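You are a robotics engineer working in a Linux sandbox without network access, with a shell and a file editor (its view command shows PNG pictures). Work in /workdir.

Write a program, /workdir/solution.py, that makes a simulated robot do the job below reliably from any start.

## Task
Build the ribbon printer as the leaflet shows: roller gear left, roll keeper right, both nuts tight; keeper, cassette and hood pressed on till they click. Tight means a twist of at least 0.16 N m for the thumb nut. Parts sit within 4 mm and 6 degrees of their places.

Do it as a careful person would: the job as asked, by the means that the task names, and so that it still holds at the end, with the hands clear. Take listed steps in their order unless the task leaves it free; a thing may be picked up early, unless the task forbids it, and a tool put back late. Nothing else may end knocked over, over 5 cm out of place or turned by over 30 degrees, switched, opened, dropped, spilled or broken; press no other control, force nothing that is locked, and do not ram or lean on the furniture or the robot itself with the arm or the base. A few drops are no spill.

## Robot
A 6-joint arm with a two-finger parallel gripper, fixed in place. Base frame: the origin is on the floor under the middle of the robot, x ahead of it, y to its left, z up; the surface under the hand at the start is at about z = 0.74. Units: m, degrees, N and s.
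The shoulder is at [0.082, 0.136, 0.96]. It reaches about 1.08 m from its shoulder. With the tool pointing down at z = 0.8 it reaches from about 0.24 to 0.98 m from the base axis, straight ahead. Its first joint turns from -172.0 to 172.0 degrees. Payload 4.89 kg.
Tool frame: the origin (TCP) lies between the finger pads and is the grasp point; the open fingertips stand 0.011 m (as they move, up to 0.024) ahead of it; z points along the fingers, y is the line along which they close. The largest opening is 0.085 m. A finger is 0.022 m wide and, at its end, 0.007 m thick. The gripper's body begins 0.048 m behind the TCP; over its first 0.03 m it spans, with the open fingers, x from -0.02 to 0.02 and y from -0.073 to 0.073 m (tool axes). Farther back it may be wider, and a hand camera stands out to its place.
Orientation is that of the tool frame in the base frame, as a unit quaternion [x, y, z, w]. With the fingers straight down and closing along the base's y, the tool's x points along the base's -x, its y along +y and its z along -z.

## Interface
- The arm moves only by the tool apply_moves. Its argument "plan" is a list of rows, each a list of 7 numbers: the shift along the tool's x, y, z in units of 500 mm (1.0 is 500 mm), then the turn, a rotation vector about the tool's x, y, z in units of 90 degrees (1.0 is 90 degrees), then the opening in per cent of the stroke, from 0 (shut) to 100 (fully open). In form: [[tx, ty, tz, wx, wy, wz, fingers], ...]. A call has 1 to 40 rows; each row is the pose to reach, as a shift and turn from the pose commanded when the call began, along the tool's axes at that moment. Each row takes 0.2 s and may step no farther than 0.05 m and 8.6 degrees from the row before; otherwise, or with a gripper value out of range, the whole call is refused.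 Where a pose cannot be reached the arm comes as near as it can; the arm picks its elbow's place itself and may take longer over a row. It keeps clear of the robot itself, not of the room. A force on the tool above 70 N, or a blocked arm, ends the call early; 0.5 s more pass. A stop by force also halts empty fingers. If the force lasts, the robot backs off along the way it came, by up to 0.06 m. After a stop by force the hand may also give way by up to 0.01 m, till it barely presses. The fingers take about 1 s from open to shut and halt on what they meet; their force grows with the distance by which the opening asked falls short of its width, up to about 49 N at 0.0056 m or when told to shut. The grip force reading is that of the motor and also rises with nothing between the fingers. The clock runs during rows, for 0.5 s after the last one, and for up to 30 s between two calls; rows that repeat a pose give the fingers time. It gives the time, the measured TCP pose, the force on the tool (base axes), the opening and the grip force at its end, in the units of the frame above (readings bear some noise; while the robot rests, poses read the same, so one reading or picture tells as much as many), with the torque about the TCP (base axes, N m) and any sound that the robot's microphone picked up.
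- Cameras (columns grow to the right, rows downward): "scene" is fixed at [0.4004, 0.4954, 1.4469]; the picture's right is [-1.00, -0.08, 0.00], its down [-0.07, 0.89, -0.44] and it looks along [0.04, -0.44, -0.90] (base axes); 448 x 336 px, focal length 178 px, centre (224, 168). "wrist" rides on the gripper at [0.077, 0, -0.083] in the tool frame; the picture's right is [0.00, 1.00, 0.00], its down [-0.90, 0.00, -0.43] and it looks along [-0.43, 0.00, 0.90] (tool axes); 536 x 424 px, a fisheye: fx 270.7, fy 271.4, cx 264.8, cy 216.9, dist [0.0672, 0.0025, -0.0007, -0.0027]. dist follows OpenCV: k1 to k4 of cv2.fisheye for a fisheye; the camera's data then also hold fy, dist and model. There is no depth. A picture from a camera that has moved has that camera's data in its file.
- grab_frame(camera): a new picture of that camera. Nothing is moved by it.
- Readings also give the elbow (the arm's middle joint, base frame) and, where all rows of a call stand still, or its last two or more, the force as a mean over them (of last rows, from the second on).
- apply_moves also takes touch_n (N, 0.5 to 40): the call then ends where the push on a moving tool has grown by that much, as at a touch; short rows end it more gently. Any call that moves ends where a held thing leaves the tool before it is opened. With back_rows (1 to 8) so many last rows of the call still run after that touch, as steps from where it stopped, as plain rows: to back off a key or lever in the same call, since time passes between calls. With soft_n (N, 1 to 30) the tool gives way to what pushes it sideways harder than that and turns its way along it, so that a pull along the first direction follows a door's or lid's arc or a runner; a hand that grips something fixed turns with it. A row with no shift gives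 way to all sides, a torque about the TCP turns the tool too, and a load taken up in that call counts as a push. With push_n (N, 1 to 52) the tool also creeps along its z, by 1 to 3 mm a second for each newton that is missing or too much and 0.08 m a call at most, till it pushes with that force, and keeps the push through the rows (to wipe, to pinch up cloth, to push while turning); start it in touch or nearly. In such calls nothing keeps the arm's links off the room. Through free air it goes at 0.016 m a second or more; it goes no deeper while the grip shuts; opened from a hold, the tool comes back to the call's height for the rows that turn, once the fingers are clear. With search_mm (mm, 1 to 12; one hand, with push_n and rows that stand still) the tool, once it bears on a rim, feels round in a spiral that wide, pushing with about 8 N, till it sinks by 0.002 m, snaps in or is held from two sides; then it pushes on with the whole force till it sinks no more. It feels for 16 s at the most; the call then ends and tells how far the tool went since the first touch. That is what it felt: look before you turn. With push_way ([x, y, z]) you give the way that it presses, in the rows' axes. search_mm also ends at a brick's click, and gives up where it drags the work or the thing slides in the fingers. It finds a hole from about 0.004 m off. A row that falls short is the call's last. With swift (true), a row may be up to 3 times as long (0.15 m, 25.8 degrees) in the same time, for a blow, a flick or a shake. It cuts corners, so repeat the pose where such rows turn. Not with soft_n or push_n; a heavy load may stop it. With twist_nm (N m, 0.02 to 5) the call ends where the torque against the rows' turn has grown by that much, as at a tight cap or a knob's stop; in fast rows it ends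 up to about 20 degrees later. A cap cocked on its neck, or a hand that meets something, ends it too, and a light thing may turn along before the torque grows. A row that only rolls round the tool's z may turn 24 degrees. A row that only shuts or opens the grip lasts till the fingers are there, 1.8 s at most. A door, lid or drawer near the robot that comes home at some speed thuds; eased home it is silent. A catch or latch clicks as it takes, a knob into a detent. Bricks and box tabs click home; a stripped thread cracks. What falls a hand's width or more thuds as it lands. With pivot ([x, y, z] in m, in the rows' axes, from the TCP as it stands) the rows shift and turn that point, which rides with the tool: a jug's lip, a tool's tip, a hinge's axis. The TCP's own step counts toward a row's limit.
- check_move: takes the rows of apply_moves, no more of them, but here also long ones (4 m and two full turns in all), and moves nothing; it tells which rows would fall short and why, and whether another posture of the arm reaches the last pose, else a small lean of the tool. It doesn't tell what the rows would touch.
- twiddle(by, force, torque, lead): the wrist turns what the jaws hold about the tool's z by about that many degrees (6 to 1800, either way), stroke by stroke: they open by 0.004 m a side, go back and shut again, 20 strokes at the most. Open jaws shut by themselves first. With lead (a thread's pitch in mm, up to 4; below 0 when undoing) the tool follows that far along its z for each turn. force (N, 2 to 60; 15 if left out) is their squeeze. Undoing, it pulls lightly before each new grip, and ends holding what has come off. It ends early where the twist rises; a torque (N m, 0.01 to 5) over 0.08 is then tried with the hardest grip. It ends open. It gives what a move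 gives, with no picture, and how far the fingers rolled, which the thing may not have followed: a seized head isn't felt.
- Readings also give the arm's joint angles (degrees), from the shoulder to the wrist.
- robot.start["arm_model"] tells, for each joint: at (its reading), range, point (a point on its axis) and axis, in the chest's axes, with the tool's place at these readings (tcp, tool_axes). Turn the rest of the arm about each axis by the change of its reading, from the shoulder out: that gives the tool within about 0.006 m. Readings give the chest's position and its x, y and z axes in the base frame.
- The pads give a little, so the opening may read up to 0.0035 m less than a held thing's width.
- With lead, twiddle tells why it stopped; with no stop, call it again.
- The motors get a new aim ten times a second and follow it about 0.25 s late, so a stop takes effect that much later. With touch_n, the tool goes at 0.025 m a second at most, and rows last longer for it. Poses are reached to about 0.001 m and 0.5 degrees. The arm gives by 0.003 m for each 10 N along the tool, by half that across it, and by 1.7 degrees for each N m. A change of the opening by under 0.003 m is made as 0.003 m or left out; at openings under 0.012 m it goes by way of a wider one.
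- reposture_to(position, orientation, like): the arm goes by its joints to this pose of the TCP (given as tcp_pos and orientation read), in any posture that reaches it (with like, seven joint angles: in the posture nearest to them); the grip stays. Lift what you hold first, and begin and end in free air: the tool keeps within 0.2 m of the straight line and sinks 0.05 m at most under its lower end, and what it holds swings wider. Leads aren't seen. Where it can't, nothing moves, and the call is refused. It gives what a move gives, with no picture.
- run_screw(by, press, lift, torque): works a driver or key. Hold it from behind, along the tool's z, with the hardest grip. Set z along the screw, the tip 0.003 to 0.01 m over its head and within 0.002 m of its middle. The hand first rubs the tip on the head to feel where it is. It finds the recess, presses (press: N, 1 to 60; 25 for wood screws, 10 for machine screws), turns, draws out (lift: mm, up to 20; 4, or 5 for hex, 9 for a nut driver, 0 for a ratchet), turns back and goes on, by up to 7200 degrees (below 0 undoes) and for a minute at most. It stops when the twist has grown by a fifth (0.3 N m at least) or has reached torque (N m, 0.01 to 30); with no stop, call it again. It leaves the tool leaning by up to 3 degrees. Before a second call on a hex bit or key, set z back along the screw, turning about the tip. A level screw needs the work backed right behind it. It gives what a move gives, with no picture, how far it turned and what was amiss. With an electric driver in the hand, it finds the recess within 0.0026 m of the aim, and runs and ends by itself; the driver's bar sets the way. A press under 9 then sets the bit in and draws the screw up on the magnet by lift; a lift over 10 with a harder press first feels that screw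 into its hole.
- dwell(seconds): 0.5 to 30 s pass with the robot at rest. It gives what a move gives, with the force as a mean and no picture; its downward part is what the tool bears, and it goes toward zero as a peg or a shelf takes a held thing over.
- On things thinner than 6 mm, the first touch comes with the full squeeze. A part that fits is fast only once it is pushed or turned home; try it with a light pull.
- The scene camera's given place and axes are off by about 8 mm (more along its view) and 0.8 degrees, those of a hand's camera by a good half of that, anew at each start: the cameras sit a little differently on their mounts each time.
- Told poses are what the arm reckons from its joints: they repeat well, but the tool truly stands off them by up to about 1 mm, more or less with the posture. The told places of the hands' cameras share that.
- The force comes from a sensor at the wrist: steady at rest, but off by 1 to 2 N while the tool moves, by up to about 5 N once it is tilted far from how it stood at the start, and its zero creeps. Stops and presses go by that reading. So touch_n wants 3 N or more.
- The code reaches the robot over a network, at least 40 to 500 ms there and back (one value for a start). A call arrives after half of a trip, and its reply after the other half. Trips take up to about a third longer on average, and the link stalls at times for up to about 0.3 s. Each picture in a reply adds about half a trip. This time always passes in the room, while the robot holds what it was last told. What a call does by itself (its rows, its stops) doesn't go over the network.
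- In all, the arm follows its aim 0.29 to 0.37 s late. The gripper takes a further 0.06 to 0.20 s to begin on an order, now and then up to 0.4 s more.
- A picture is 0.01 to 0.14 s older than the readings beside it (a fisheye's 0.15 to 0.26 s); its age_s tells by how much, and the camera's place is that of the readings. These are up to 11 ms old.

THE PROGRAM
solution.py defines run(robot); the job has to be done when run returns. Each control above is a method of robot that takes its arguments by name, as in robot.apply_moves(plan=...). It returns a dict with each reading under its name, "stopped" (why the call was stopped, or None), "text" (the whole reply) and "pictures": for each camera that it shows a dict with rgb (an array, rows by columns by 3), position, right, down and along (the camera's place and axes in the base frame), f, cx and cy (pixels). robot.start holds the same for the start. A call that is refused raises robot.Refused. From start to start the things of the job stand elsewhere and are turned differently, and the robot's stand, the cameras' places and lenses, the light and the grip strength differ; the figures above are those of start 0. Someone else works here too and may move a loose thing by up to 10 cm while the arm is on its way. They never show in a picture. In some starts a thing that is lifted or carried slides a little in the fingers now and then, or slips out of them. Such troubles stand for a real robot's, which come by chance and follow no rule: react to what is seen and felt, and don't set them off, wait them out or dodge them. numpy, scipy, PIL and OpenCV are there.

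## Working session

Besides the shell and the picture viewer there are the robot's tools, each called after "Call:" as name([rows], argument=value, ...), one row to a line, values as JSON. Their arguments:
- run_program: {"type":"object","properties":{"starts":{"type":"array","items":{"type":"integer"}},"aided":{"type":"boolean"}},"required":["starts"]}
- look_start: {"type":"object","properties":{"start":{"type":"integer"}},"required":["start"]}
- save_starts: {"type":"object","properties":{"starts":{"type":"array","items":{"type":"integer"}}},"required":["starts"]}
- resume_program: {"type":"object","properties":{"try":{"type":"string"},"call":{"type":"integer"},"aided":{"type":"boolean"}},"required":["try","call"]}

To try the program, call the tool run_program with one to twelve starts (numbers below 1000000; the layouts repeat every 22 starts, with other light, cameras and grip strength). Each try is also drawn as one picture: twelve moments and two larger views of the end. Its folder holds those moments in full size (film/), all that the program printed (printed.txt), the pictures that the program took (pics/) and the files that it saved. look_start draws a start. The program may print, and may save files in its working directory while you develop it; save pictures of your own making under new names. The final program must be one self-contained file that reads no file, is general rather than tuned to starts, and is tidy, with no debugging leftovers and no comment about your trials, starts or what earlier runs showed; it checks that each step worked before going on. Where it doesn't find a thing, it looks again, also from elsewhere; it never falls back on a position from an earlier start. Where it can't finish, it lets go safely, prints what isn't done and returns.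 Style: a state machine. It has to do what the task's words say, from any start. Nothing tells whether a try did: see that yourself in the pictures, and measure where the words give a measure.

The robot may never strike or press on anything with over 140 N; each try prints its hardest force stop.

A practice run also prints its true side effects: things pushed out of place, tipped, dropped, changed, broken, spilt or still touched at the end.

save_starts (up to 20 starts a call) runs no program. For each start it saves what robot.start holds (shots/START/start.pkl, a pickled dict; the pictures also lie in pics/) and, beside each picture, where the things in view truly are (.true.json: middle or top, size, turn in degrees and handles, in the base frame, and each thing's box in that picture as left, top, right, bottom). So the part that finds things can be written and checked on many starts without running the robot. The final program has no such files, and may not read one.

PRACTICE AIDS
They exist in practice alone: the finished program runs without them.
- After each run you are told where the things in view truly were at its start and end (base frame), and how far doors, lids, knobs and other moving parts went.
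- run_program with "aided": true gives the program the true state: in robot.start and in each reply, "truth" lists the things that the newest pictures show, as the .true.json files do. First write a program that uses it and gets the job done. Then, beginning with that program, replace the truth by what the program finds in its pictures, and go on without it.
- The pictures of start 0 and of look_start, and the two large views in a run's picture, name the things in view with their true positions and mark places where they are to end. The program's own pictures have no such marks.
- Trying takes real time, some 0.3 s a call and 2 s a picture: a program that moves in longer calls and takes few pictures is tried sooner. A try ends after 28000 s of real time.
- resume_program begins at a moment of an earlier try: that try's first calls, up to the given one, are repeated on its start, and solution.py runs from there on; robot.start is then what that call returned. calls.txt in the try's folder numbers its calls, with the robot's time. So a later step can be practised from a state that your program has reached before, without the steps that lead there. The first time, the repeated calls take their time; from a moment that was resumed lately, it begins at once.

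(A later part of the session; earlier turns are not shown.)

View /workdir/out/m_scene0.png

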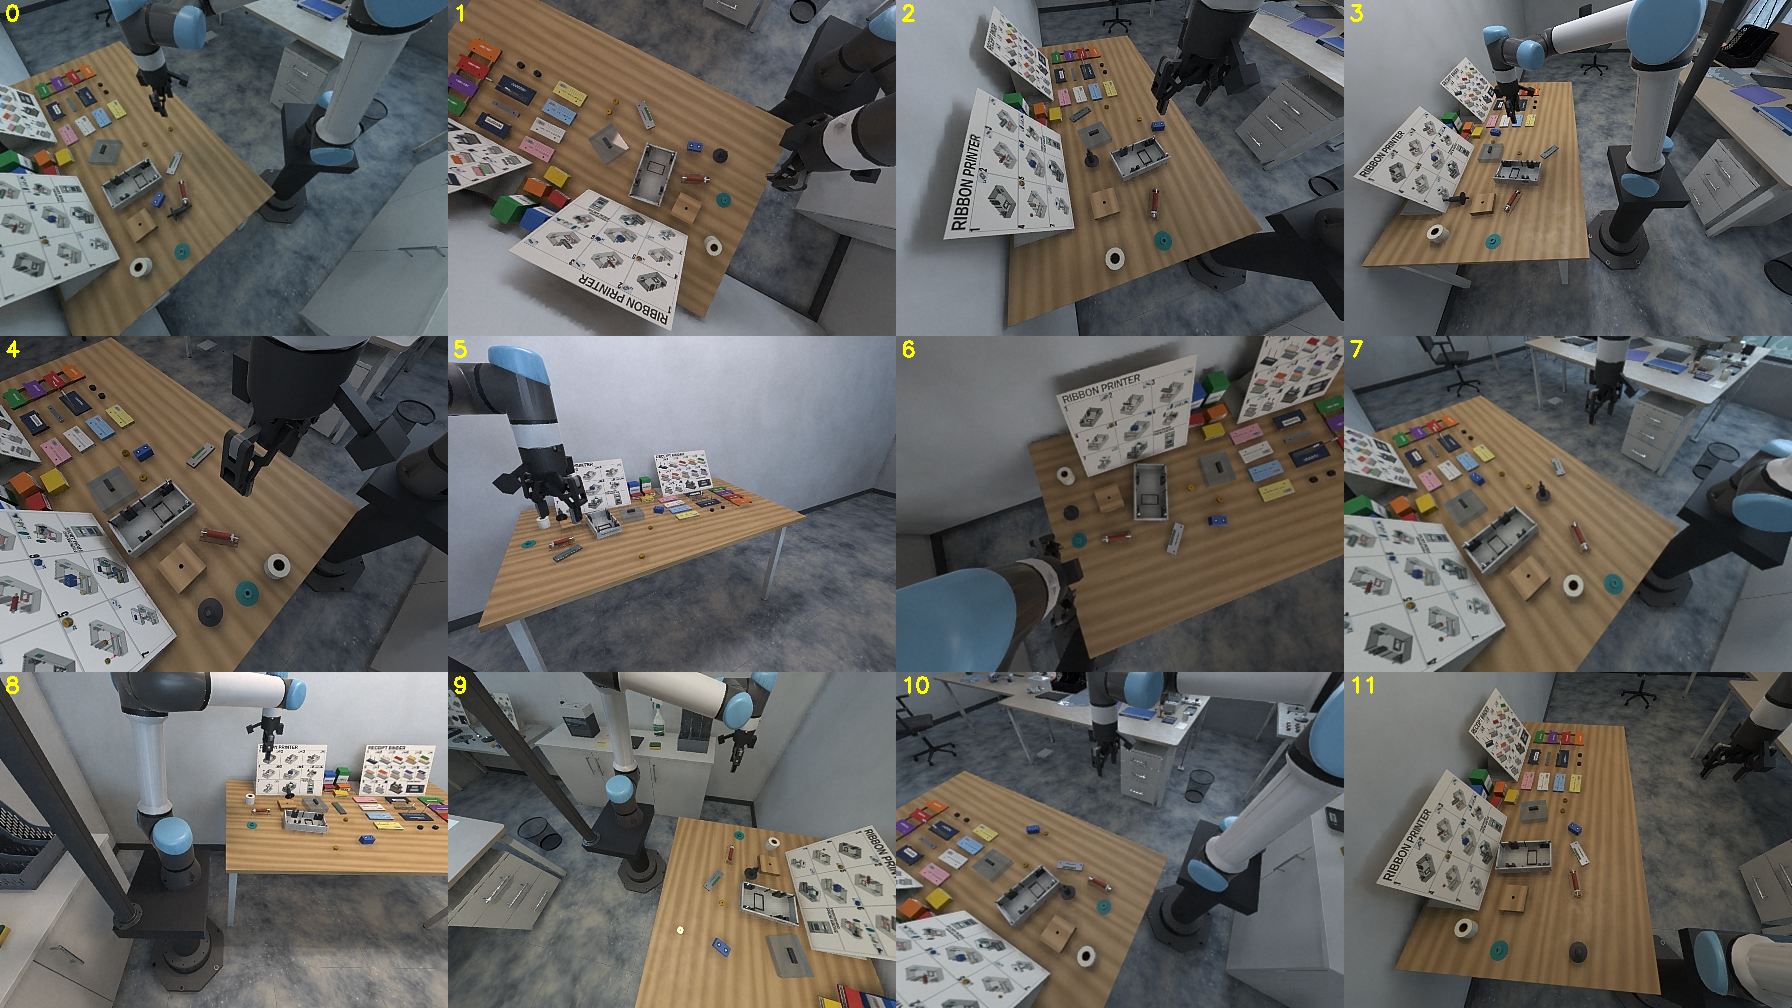

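View /workdir/out/m_scene1.png

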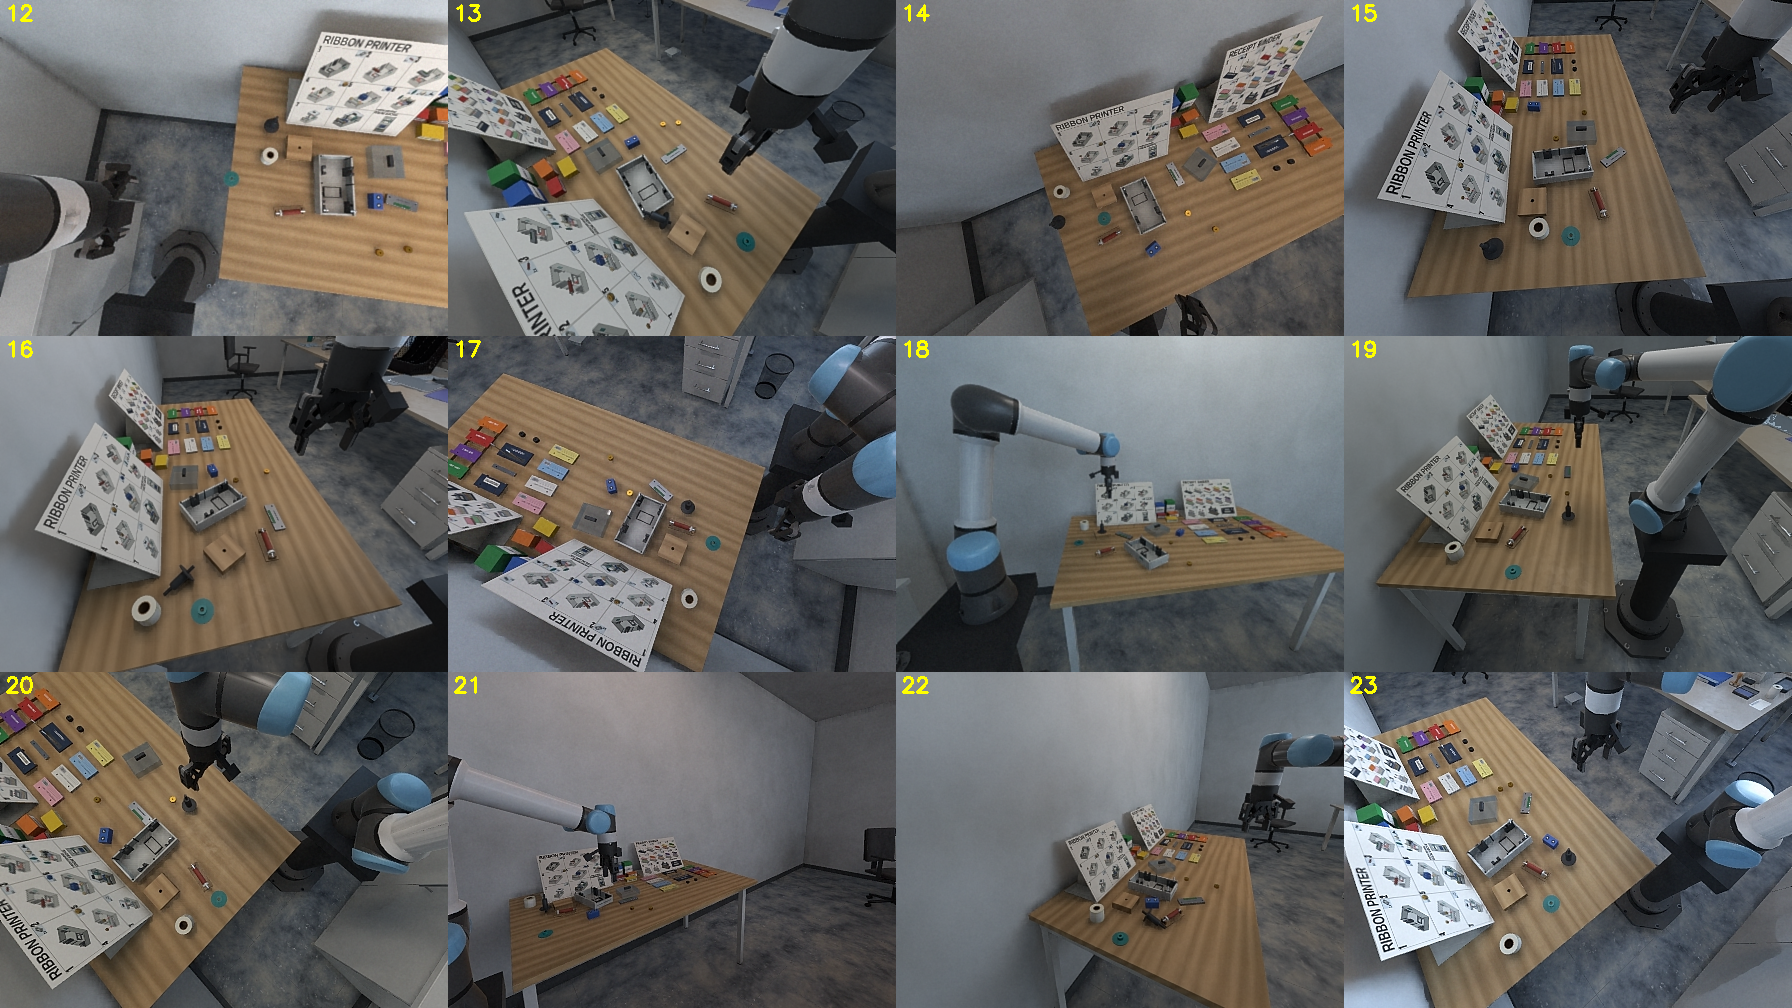

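View /workdir/out/m_wrist0.png

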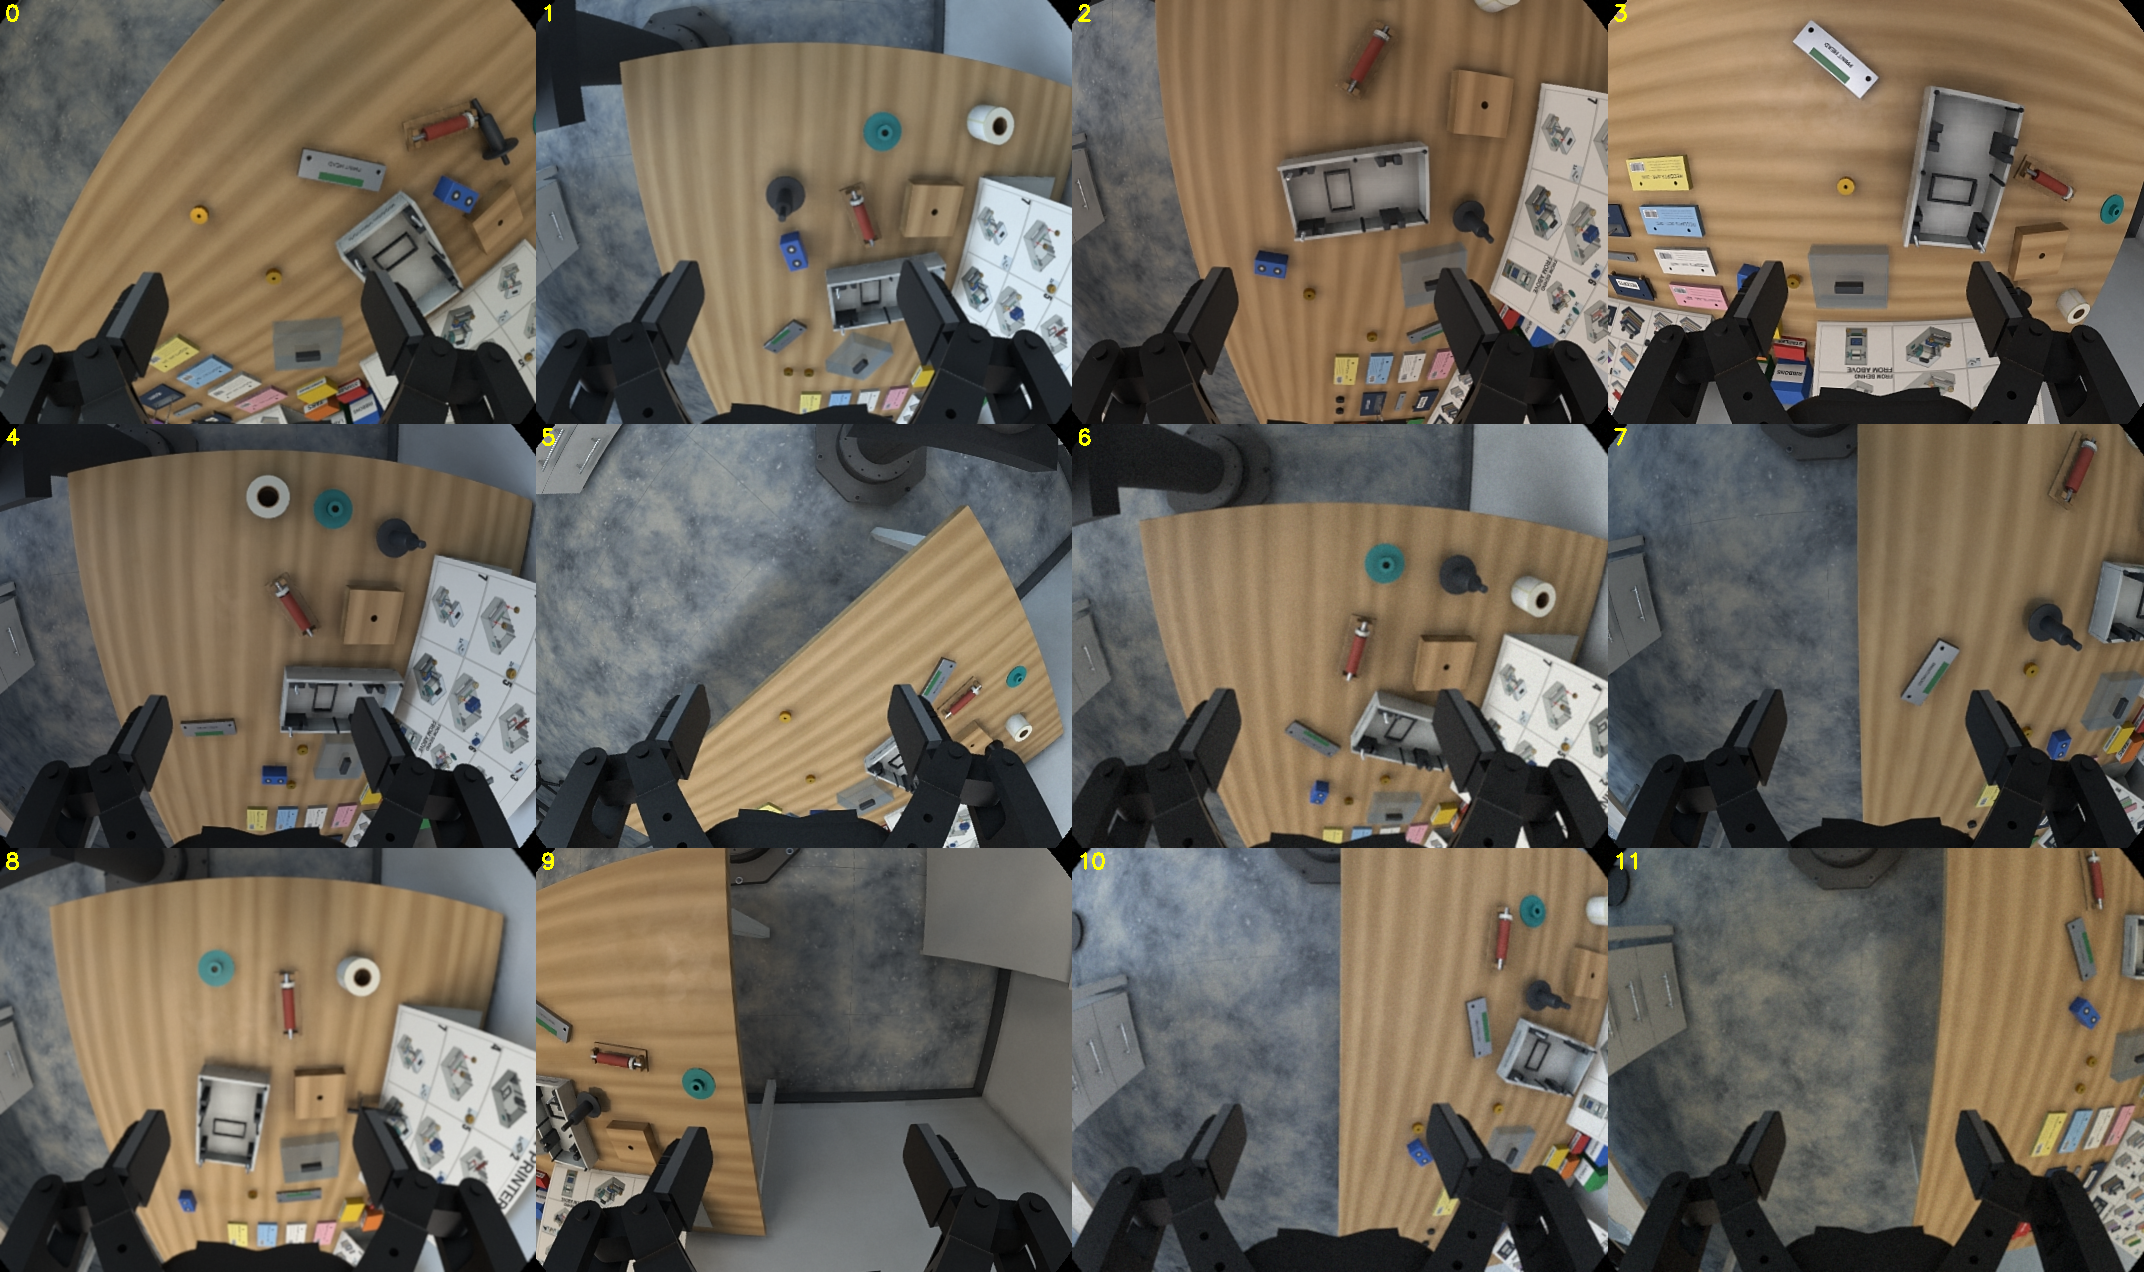

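```bash
cd /workdir; grep -o '{"name": "leaflet[^}]*}' shots/*/pics/*.true.json; mkdir -p dev; cat > dev/lib0.py <<'E'
import numpy as np, cv2, pickle, os
from scipy.spatial.transform import Rotation as Rot

def unit(v):
    v=np.asarray(v,float); return v/np.linalg.norm(v)
def down(yaw):
    """tool pointing down; tool x points along heading yaw (deg)"""
    a=np.radians(yaw); x=np.array([np.cos(a),np.sin(a),0]); z=np.array([0,0,-1.])
    return np.column_stack([x,np.cross(z,x),z])
CAMP=np.array([0.077,0,-0.083]); CAMR=np.column_stack([[0,1,0],unit([-0.9027,0,-0.4301]),unit([-0.4301,0,0.9027])])
def cam_pose(eye,target,toolx):
    al=unit(np.array(target)-eye); up=np.array(toolx,float); up=unit(up-al*(up@al)); dn=-up
    Rc=np.column_stack([np.cross(dn,al),dn,al]); R=Rc@CAMR.T
    return np.array(eye)-R@CAMP,R
class Arm:
    def __init__(s,robot):
        s.r=robot; s.take(robot.start); s.grip=100; s.n=0; s.shots=[]
    def take(s,o):
        s.o=o; s.p=np.array(o['tcp_pos']); s.R=Rot.from_quat(o['orientation']).as_matrix(); return o
    def rows(s,p,R,step=0.045,turn=8.0,grip=None):
        d=s.R.T@(np.array(p)-s.p); w=Rot.from_matrix(s.R.T@R).as_rotvec(degrees=True)
        n=int(max(1,np.ceil(np.linalg.norm(d)/step),np.ceil(np.linalg.norm(w)/turn)))
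        return [[*(d*k/n/0.5),*(w*k/n/90),s.grip if grip is None else grip] for k in range(1,n+1)]
    def move(s,p,R=None,step=0.045,turn=8.0,**kw):
        R=s.R if R is None else R
        rows=s.rows(p,R,step,turn)
        while len(rows)>40:
            s.take(s.r.apply_moves(plan=[[float(v) for v in r] for r in rows[:40]],**kw)); rows=s.rows(p,R,step,turn)
        return s.take(s.r.apply_moves(plan=[[float(v) for v in r] for r in rows],**kw))
    def set_grip(s,w,**kw):
        s.grip=float(np.clip(w/0.085*100,0,100))
        return s.take(s.r.apply_moves(plan=[[0,0,0,0,0,0,s.grip]],**kw))
    def shot(s,name,cam='wrist'):
        o=s.r.grab_frame(camera=cam)
        s.shots.append(dict(name=name,pic=o['pictures'][cam],truth=o.get('truth'),p=s.p,R=s.R,w=s.o['gripper_width']))
        return o['pictures'][cam]
    def save(s):
        pickle.dump(s.shots,open('shots.pkl','wb'))
E
cat > dev/ex1.py <<'E'
def run(robot):
    a=Arm(robot); print(os.getcwd(), robot.start.keys()); print(robot.start['truth'])
    c=np.array([0.52,0.80,0.873]); 
    yaw=np.radians(LY); ex=np.array([np.cos(yaw),np.sin(yaw),0]); ey=np.array([-np.sin(yaw),np.cos(yaw),0])
    up=unit(ey*0.193+np.array([0,0,0.265])); n=np.cross(ex,up)
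    print(n)
    a.move([0.44,0.43,1.1],down(LY-90))
    first=True
    for u,v,d in [(0,0,0.28)]+[(u,v,0.165) for v in (0.08,0,-0.075) for u in (-0.135,0,0.135)]:
        t=c+ex*u+up*v
        p,R=cam_pose(t+unit(n+np.array([0,0,0.25]))*d,t,-ey)
        o=a.move(p,R)
        if first: print(o['text'],o['pictures'].keys()); first=False
        print(np.round(p,3),a.p,o['stopped'],o['joint angles'])
        a.shot('leaf')
    a.save()
E
python3 - <<'E'
import json
for t in json.load(open('/workdir/shots/13/pics/000_scene.true.json'))['things']+json.load(open('/workdir/shots/13/pics/000_wrist.true.json'))['things']: print(t)
E
```

```text
shots/13/pics/000_scene.true.json:{"name": "leaflet", "centre": [0.517, 0.798, 0.873], "size": [0.42, 0.193, 0.265], "yaw": 6.0, "tilt": 0, "foot_top_z": [0.74, 1.005], "box": [16, 199, 237, 336]}
shots/13/pics/000_wrist.true.json:{"name": "leaflet", "centre": [0.517, 0.798, 0.873], "size": [0.42, 0.193, 0.265], "yaw": 6.0, "tilt": 0, "foot_top_z": [0.74, 1.005], "box": [390, 24, 581, 432]}
shots/18/pics/000_scene.true.json:{"name": "leaflet", "centre": [0.634, 0.719, 0.873], "size": [0.42, 0.193, 0.265], "yaw": -1.0, "tilt": 0, "foot_top_z": [0.74, 1.005], "box": [199, 146, 260, 190]}
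shots/18/pics/000_wrist.true.json:{"name": "leaflet", "centre": [0.634, 0.719, 0.873], "size": [0.42, 0.193, 0.265], "yaw": -1.0, "tilt": 0, "foot_top_z": [0.74, 1.005], "box": [355, 112, 593, 438]}
{'name': 'printer body', 'centre': [0.646, 0.561, 0.774], 'size': [0.12, 0.21, 0.068], 'yaw': -99.0, 'tilt': 0, 'foot_top_z': [0.74, 0.808], 'box': [167, 154, 226, 220]}
{'name': 'roll spindle', 'centre': [0.523, 0.602, 0.779], 'size': [0.058, 0.058, 0.104], 'yaw': 115.0, 'tilt': 60, 'foot_top_z': [0.723, 0.835], 'box': [194, 210, 224, 230]}
{'name': 'blank label roll', 'centre': [0.303, 0.602, 0.764], 'size': [0.054, 0.054, 0.049], 'yaw': 125.0, 'tilt': 0, 'foot_top_z': [0.74, 0.789], 'box': [250, 267, 274, 292]}
{'name': 'platen roller', 'centre': [0.417, 0.402, 0.759], 'size': [0.104, 0.019, 0.019], 'yaw': 22.0, 'tilt': 9, 'foot_top_z': [0.748, 0.77], 'box': [259, 195, 289, 209]}
{'name': 'print head', 'centre': [0.68, 0.382, 0.745], 'size': [0.112, 0.036, 0.011], 'yaw': -94.0, 'tilt': 0, 'foot_top_z': [0.74, 0.751], 'box': [213, 144, 239, 165]}
{'name': 'roll keeper', 'centre': [0.284, 0.442, 0.747], 'size': [0.058, 0.058, 0.014], 'yaw': 77.0, 'tilt': 0, 'foot_top_z': [0.74, 0.754], 'box': [288, 232, 307, 252]}
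{'name': 'ribbon cassette', 'centre': [0.838, 0.476, 0.756], 'size': [0.056, 0.032, 0.032], 'yaw': 81.0, 'tilt': 0, 'foot_top_z': [0.74, 0.772], 'box': [176, 135, 192, 150]}
{'name': 'roll hood', 'centre': [0.864, 0.601, 0.764], 'size': [0.12, 0.109, 0.049], 'yaw': 176.0, 'tilt': 0, 'foot_top_z': [0.74, 0.789], 'box': [136, 138, 176, 174]}
{'name': 'thumb nut', 'centre': [0.79, 0.251, 0.747], 'size': [0.023, 0.023, 0.015], 'yaw': -52.0, 'tilt': 0, 'foot_top_z': [0.74, 0.755]}
{'name': 'thumb nut', 'centre': [0.832, 0.309, 0.747], 'size': [0.023, 0.023, 0.015], 'yaw': 156.0, 'tilt': 0, 'foot_top_z': [0.74, 0.755]}
{'name': 'roller rest', 'centre': [0.417, 0.402, 0.751], 'size': [0.108, 0.04, 0.022], 'yaw': 22.0, 'tilt': 0, 'foot_top_z': [0.74, 0.762], 'box': [256, 192, 290, 215]}
{'name': 'spindle block', 'centre': [0.427, 0.563, 0.754], 'size': [0.09, 0.09, 0.028], 'yaw': 12.0, 'tilt': 0, 'foot_top_z': [0.74, 0.768], 'box': [219, 213, 259, 256]}
{'name': 'leaflet', 'centre': [0.517, 0.798, 0.873], 'size': [0.42, 0.193, 0.265], 'yaw': 6.0, 'tilt': 0, 'foot_top_z': [0.74, 1.005], 'box': [16, 199, 237, 336]}
{'name': 'printer body', 'centre': [0.646, 0.561, 0.774], 'size': [0.12, 0.21, 0.068], 'yaw': -99.0, 'tilt': 0, 'foot_top_z': [0.74, 0.808], 'box': [293, 206, 399, 331]}
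{'name': 'roll spindle', 'centre': [0.523, 0.602, 0.779], 'size': [0.058, 0.058, 0.104], 'yaw': 115.0, 'tilt': 60, 'foot_top_z': [0.723, 0.835], 'box': [355, 178, 400, 243]}
{'name': 'blank label roll', 'centre': [0.303, 0.602, 0.764], 'size': [0.054, 0.054, 0.049], 'yaw': 125.0, 'tilt': 0, 'foot_top_z': [0.74, 0.789], 'box': [366, 23, 429, 80]}
{'name': 'platen roller', 'centre': [0.417, 0.402, 0.759], 'size': [0.104, 0.019, 0.019], 'yaw': 22.0, 'tilt': 9, 'foot_top_z': [0.748, 0.77], 'box': [224, 92, 261, 166]}
{'name': 'print head', 'centre': [0.68, 0.382, 0.745], 'size': [0.112, 0.036, 0.011], 'yaw': -94.0, 'tilt': 0, 'foot_top_z': [0.74, 0.751], 'box': [206, 269, 270, 293]}
{'name': 'roll keeper', 'centre': [0.284, 0.442, 0.747], 'size': [0.058, 0.058, 0.014], 'yaw': 77.0, 'tilt': 0, 'foot_top_z': [0.74, 0.754], 'box': [253, 10, 299, 53]}
{'name': 'ribbon cassette', 'centre': [0.838, 0.476, 0.756], 'size': [0.056, 0.032, 0.032], 'yaw': 81.0, 'tilt': 0, 'foot_top_z': [0.74, 0.772], 'box': [272, 331, 301, 355]}
{'name': 'roll hood', 'centre': [0.864, 0.601, 0.764], 'size': [0.12, 0.109, 0.049], 'yaw': 176.0, 'tilt': 0, 'foot_top_z': [0.74, 0.789], 'box': [312, 321, 376, 372]}
{'name': 'thumb nut', 'centre': [0.79, 0.251, 0.747], 'size': [0.023, 0.023, 0.015], 'yaw': -52.0, 'tilt': 0, 'foot_top_z': [0.74, 0.755], 'box': [171, 316, 184, 328]}
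{'name': 'thumb nut', 'centre': [0.832, 0.309, 0.747], 'size': [0.023, 0.023, 0.015], 'yaw': 156.0, 'tilt': 0, 'foot_top_z': [0.74, 0.755], 'box': [200, 331, 213, 342]}
{'name': 'roller rest', 'centre': [0.417, 0.402, 0.751], 'size': [0.108, 0.04, 0.022], 'yaw': 22.0, 'tilt': 0, 'foot_top_z': [0.74, 0.762], 'box': [215, 86, 273, 168]}
{'name': 'spindle block', 'centre': [0.427, 0.563, 0.754], 'size': [0.09, 0.09, 0.028], 'yaw': 12.0, 'tilt': 0, 'foot_top_z': [0.74, 0.768], 'box': [321, 99, 396, 180]}
{'name': 'leaflet', 'centre': [0.517, 0.798, 0.873], 'size': [0.42, 0.193, 0.265], 'yaw': 6.0, 'tilt': 0, 'foot_top_z': [0.74, 1.005], 'box': [390, 24, 581, 432]}
```

```bash
cd /workdir; (cat dev/lib0.py; echo "LY=6"; cat dev/ex1.py) > solution.py
```

```text
(no output)
```

Call:
run_program(starts=[13], aided=true)

```text
start 13: the program ran to its end; ended at 23 s after 21 calls; force stops 0; side effects: none; picture: runs/004_start13/film.png
truly, at the start (base frame, m): printer body middle [0.646, 0.561, 0.774], turned -99.0 degrees; roll spindle middle [0.523, 0.602, 0.779], turned 115.0 degrees; blank label roll middle [0.303, 0.602, 0.764], turned 125.0 degrees; platen roller middle [0.417, 0.402, 0.759], turned 22.0 degrees; print head middle [0.68, 0.382, 0.745], turned -94.0 degrees; roll keeper middle [0.284, 0.442, 0.747], turned 77.0 degrees; ribbon cassette middle [0.838, 0.476, 0.756], turned 81.0 degrees; roll hood middle [0.864, 0.601, 0.764], turned 176.0 degrees; thumb nut middle [0.79, 0.251, 0.747], turned -52.0 degrees; thumb nut middle [0.832, 0.309, 0.747], turned 156.0 degrees; roller rest middle [0.417, 0.402, 0.751], turned 22.0 degrees; spindle block middle [0.427, 0.563, 0.754], turned 12.0 degrees; leaflet middle [0.517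, 0.798, 0.873], turned 6.0 degrees
truly, at the end (base frame, m): printer body middle [0.646, 0.561, 0.774], turned -99.0 degrees; roll spindle middle [0.523, 0.602, 0.779], turned 115.0 degrees; blank label roll middle [0.303, 0.602, 0.764], turned 125.0 degrees; platen roller middle [0.417, 0.402, 0.759], turned 22.0 degrees; print head middle [0.68, 0.382, 0.745], turned -94.0 degrees; roll keeper middle [0.284, 0.442, 0.747], turned 77.0 degrees; roll hood middle [0.864, 0.601, 0.764], turned 176.0 degrees; leaflet middle [0.517, 0.8, 0.873], turned 6.0 degrees; staple carton middle [0.86, 0.8, 0.755], turned -6.0 degrees; ribbon carton middle [0.865, 0.88, 0.785], turned 3.0 degrees; rubber band carton middle [0.91, 0.732, 0.753], turned -3.0 degrees; index tab carton middle [0.95, 0.798, 0.76], turned 4.0 degrees; spindle block middle [0.427, 0.563, 0.754], turned 12.0 degrees; label carton middle [0.955, 0.882, 0.795], turned -2.0 degrees; roller rest middle [0.417, 0.402, 0.751], turned 22.0 degrees
284, 0.442, 0.747], 'size': [0.058, 0.058, 0.014], 'yaw': 77.0, 'tilt': 0, 'foot_top_z': [0.74, 0.754]}, {'name': 'ribbon cassette', 'centre': [0.838, 0.476, 0.756], 'size': [0.056, 0.032, 0.032], 'yaw': 81.0, 'tilt': 0, 'foot_top_z': [0.74, 0.772]}, {'name': 'roll hood', 'centre': [0.864, 0.601, 0.764], 'size': [0.12, 0.109, 0.049], 'yaw': 176.0, 'tilt': 0, 'foot_top_z': [0.74, 0.789]}, {'name': 'thumb nut', 'centre': [0.79, 0.251, 0.747], 'size': [0.023, 0.023, 0.015], 'yaw': -52.0, 'tilt': 0, 'foot_top_z': [0.74, 0.755]}, {'name': 'thumb nut', 'centre': [0.832, 0.309, 0.747], 'size': [0.023, 0.023, 0.015], 'yaw': 156.0, 'tilt': 0, 'foot_top_z': [0.74, 0.755]}, {'name': 'roller rest', 'centre': [0.417, 0.402, 0.751], 'size': [0.108, 0.04, 0.022], 'yaw': 22.0, 'tilt':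 0, 'foot_top_z': [0.74, 0.762]}, {'name': 'spindle block', 'centre': [0.427, 0.563, 0.754], 'size': [0.09, 0.09, 0.028], 'yaw': 12.0, 'tilt': 0, 'foot_top_z': [0.74, 0.768]}, {'name': 'leaflet', 'centre': [0.517, 0.798, 0.873], 'size': [0.42, 0.193, 0.265], 'yaw': 6.0, 'tilt': 0, 'foot_top_z': [0.74, 1.005]}]
[ 0.08449456 -0.80391201  0.58871568]
t: 5.6
tcp_pos: [0.529, 0.7055, 1.0192]
orientation: [0.735, -0.659, -0.119, -0.104]
ft_force: [0.3, 1.2, -0.6]
wrist_torque: [-0.1, 0.05, 0.0]
gripper_width: 0.0853
gripper_force: 0.1
joint angles: [43.1, 43.3, 0.0, 52.5, 106.7, 75.4, -51.7]
elbow: [0.2683, 0.2043, 1.269]
joints allow a turn about the tool's z of: [220.0, -120.0]
chest position: [0.0001, -0.0001, 0.96]
chest axes: [[1.0, 0.0001, 0.0], [-0.0001, 1.0, 0.0], [0.0, 0.0, 1.0]] dict_keys([])
[0.53  0.706 1.02 ] [0.529  0.7055 1.0192] None [43.1, 43.3, 0.0, 52.5, 106.7, 75.4, -51.7]
[0.382 0.818 1.002] [0.3836 0.8176 1.0029] None [56.5, 47.5, 0.0, 48.4, 110.7, 78.6, -37.7]
[0.517 0.832 1.002] [0.5165 0.8318 1.0008] None [49.7, 70.7, 0.0, 3.4, 87.4, 76.7, -44.9]
[0.651 0.846 1.002] [0.5163 0.8318 1.0008] None [49.7, 71.1, 0.0, 2.6, 86.9, 76.8, -45.0]
[0.387 0.771 0.937] [0.3868 0.7709 0.9379] None [54.3, 43.2, 0.0, 65.7, 123.0, 77.9, -40.0]
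[0.522 0.785 0.937] [0.5218 0.7847 0.9371] None [47.4, 56.3, 0.0, 41.0, 109.6, 76.2, -47.0]
[0.656 0.799 0.937] [0.6019 0.7933 0.9369] None [44.0, 75.0, 0.0, 3.9, 90.7, 75.5, -50.5]
[0.392 0.727 0.877] [0.3921 0.7263 0.8779] None [51.8, 41.7, 0.0, 78.0, 133.3, 77.2, -42.6]
[0.526 0.741 0.877] [0.526  0.7417 0.8759] None [45.1, 53.0, 0.0, 56.5, 121.0, 75.6, -49.6]
[0.66  0.755 0.877] [0.6603 0.7542 0.8763] None [39.6, 76.0, 0.0, 10.3, 96.5, 74.7, -55.1]
```

```bash
cd /workdir; ls runs/004_start13 runs/004_start13/*/; cat runs/004_start13/calls.txt | head -5; head -c 600 runs/004_start13/printed.txt; python3 - <<'E'
import pickle,cv2,numpy as np
S=pickle.load(open('runs/004_start13/shots.pkl','rb'))
print(S[0]['truth'])
# rectify onto leaflet plane
def proj(pic,P):
    R=np.array([pic['right'],pic['down'],pic['along']]); q=(P-pic['position'])@R.T
    r=np.hypot(q[...,0],q[...,1]); th=np.arctan2(r,q[...,2]); k=pic['dist']; td=th*(1+k[0]*th**2+k[1]*th**4+k[2]*th**6+k[3]*th**8)
    return np.stack([pic['cx']+pic['f']*td*q[...,0]/r,pic['cy']+pic['fy']*td*q[...,1]/r],-1)
ims=[cv2.rotate(s['pic']['rgb'][...,::-1].copy(),cv2.ROTATE_180) for s in S]
cv2.imwrite('out/a.png',cv2.resize(ims[0],None,fx=2,fy=2,interpolation=cv2.INTER_CUBIC))
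cv2.imwrite('out/b.png',np.vstack([np.hstack(ims[1+3*r:4+3*r]) for r in range(3)]))
E
```

```text
runs/004_start13:
calls.txt
film
film.png
pics
printed.txt
shots.pkl
solution.py

runs/004_start13/film/:
00_0s.png
01_0s.png
02_6s.png
03_6s.png
04_11s.png
05_11s.png
06_17s.png
07_17s.png
08_23s.png
09_23s.png
10_23s.png
11_23s.png

runs/004_start13/pics/:
000_scene.json
000_scene.png
000_wrist.json
000_wrist.png
004_wrist.json
004_wrist.png
006_wrist.json
006_wrist.png
008_wrist.json
008_wrist.png
011_wrist.json
011_wrist.png
013_wrist.json
013_wrist.png
015_wrist.json
015_wrist.png
018_wrist.json
018_wrist.png
020_wrist.json
020_wrist.png
022_wrist.json
022_wrist.png
025_wrist.json
025_wrist.png
1 3.4 s apply_moves
2 5.6 s apply_moves
3 5.8 s grab_frame
4 7.7 s apply_moves
5 7.9 s grab_frame
/workdir/runs/004_start13 dict_keys(['stopped', 'text', 't', 'tcp_pos', 'orientation', 'ft_force', 'wrist_torque', 'gripper_width', 'gripper_force', 'joint angles', 'elbow', 'chest position', 'chest axes', 'truth', 'pictures', 'arm_model'])
[{'name': 'printer body', 'centre': [0.646, 0.561, 0.774], 'size': [0.12, 0.21, 0.068], 'yaw': -99.0, 'tilt': 0, 'foot_top_z': [0.74, 0.808]}, {'name': 'roll spindle', 'centre': [0.523, 0.602, 0.779], 'size': [0.058, 0.058, 0.104], 'yaw': 115.0, 'tilt': 60, 'foot_top_z': [0.723, 0.835]}, {'name': 'blank label roll', 'centre': [0.303, 0.602, 0.764], 'size': [{'name': 'printer body', 'centre': [0.646, 0.561, 0.774], 'size': [0.12, 0.21, 0.068], 'yaw': -99.0, 'tilt': 0, 'foot_top_z': [0.74, 0.808]}, {'name': 'roll spindle', 'centre': [0.523, 0.602, 0.779], 'size': [0.058, 0.058, 0.104], 'yaw': 115.0, 'tilt': 60, 'foot_top_z': [0.723, 0.835]}, {'name': 'blank label roll', 'centre': [0.303, 0.602, 0.764], 'size': [0.054, 0.054, 0.049], 'yaw': 125.0, 'tilt':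 0, 'foot_top_z': [0.74, 0.789]}, {'name': 'platen roller', 'centre': [0.417, 0.402, 0.759], 'size': [0.104, 0.019, 0.019], 'yaw': 22.0, 'tilt': 9, 'foot_top_z': [0.748, 0.77]}, {'name': 'print head', 'centre': [0.68, 0.382, 0.745], 'size': [0.112, 0.036, 0.011], 'yaw': -94.0, 'tilt': 0, 'foot_top_z': [0.74, 0.751]}, {'name': 'roll keeper', 'centre': [0.284, 0.442, 0.747], 'size': [0.058, 0.058, 0.014], 'yaw': 77.0, 'tilt': 0, 'foot_top_z': [0.74, 0.754]}, {'name': 'ribbon cassette', 'centre': [0.838, 0.476, 0.756], 'size': [0.056, 0.032, 0.032], 'yaw': 81.0, 'tilt': 0, 'foot_top_z': [0.74, 0.772]}, {'name': 'roll hood', 'centre': [0.864, 0.601, 0.764], 'size': [0.12, 0.109, 0.049], 'yaw': 176.0, 'tilt': 0, 'foot_top_z': [0.74, 0.789]}, {'name': 'leaflet', 'centre': [0.517, 0.798, 0.873], 'size': [0.42, 0.193, 0.265], 'yaw': 6.0, 'tilt': 0, 'foot_top_z': [0.74, 1.005]}, {'name': 'spindle block', 'centre': [0.427, 0.563, 0.754], 'size': [0.09, 0.09, 0.028], 'yaw': 12.0, 'tilt': 0, 'foot_top_z': [0.74, 0.768]}, {'name': 'roller rest', 'centre': [0.417, 0.402, 0.751], 'size': [0.108, 0.04, 0.022], 'yaw': 22.0, 'tilt': 0, 'foot_top_z': [0.74, 0.762]}, {'name': 'staple carton', 'centre': [0.86, 0.8, 0.755], 'size': [0.064, 0.04, 0.03], 'yaw': -6.0, 'tilt': 0, 'foot_top_z': [0.74, 0.77]}, {'name': 'ribbon carton', 'centre': [0.865, 0.88, 0.785], 'size': [0.07, 0.06, 0.09], 'yaw': 3.0, 'tilt': 0, 'foot_top_z': [0.74, 0.83]}]
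```

View /workdir/out/b.png

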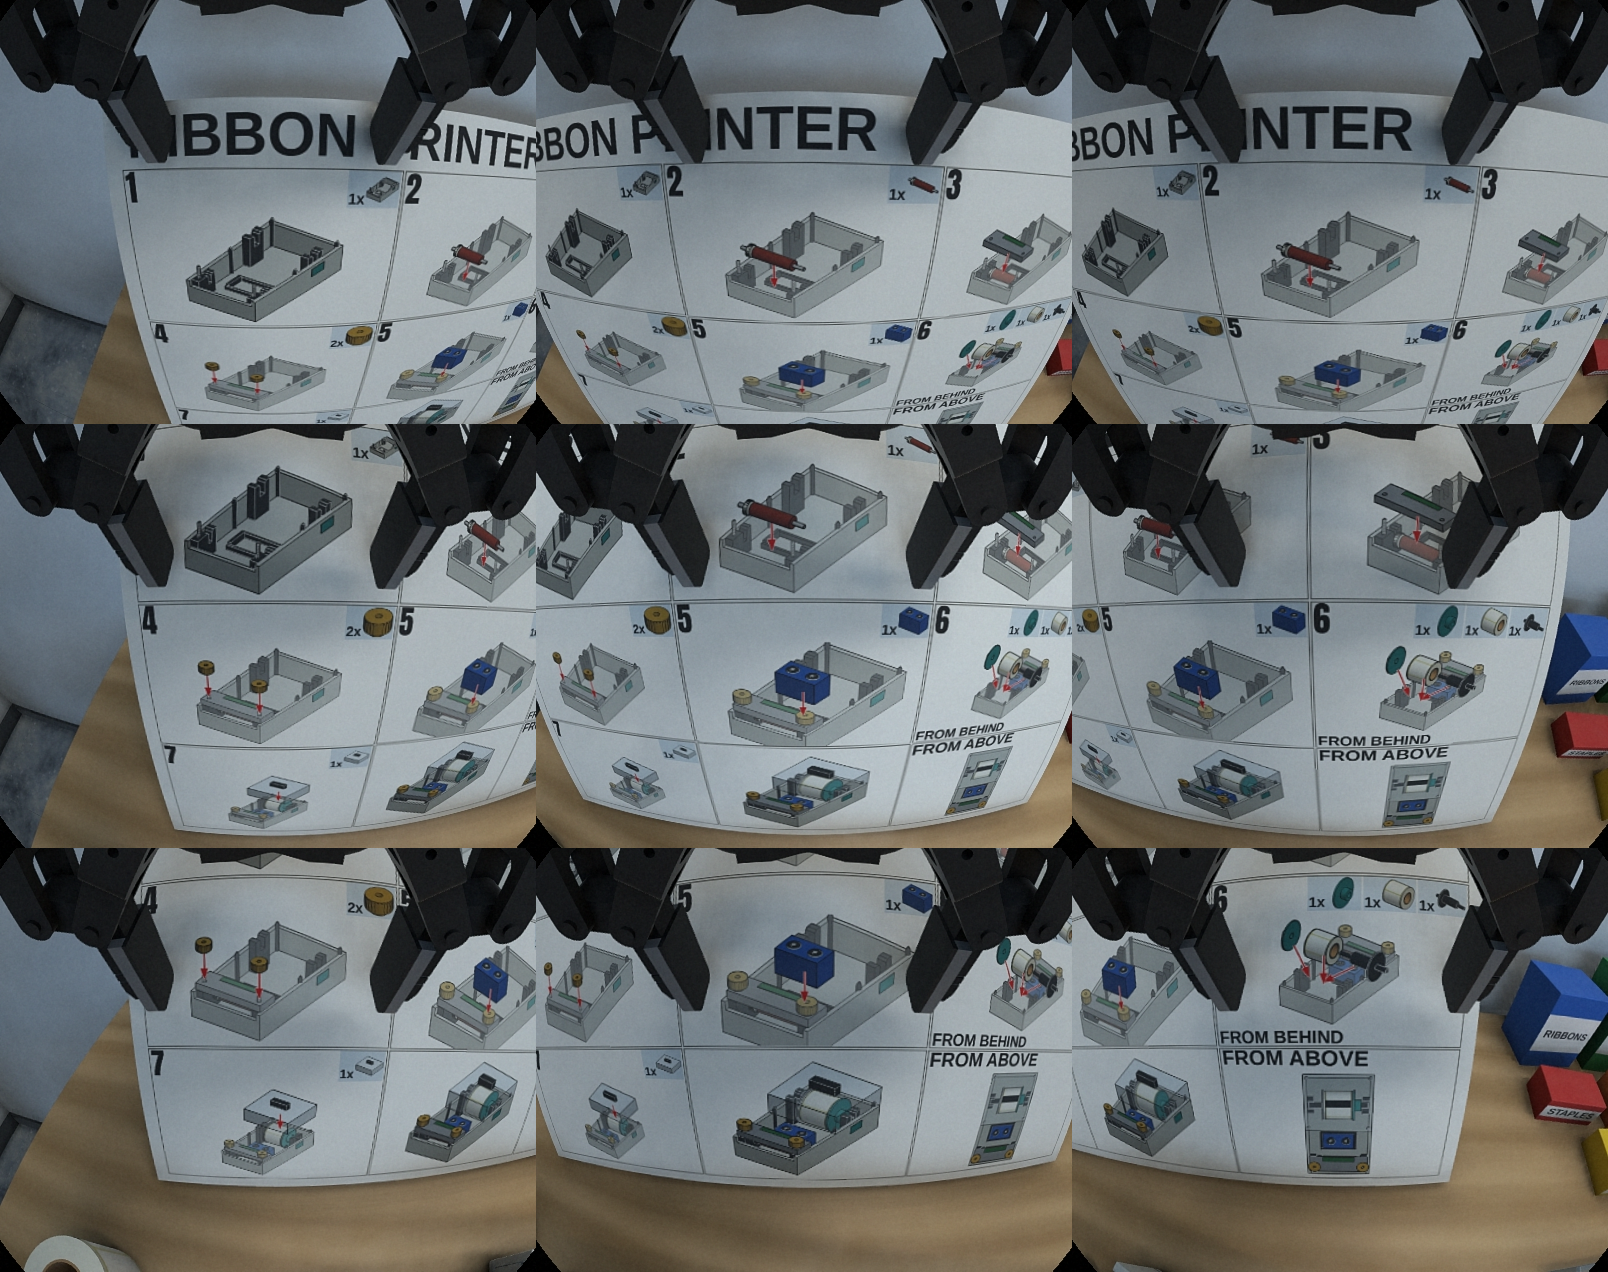

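```bash
cd /workdir; python3 - <<'E'
import cv2,numpy as np
b=cv2.imread('out/b.png')
def c(x,y,w=240,h=170,k=3): 
    im=cv2.resize(b[y:y+h,x:x+w],None,fx=k,fy=k,interpolation=cv2.INTER_CUBIC); return np.clip(im*1.45,0,255).astype(np.uint8)
cv2.imwrite('out/a.png',np.vstack([np.hstack([c(150,440),c(690,440)]),np.hstack([c(1230,870),c(690,885)]),np.hstack([c(690,1030),c(1220,1030)])]))
E
```

```text
(no output)
```

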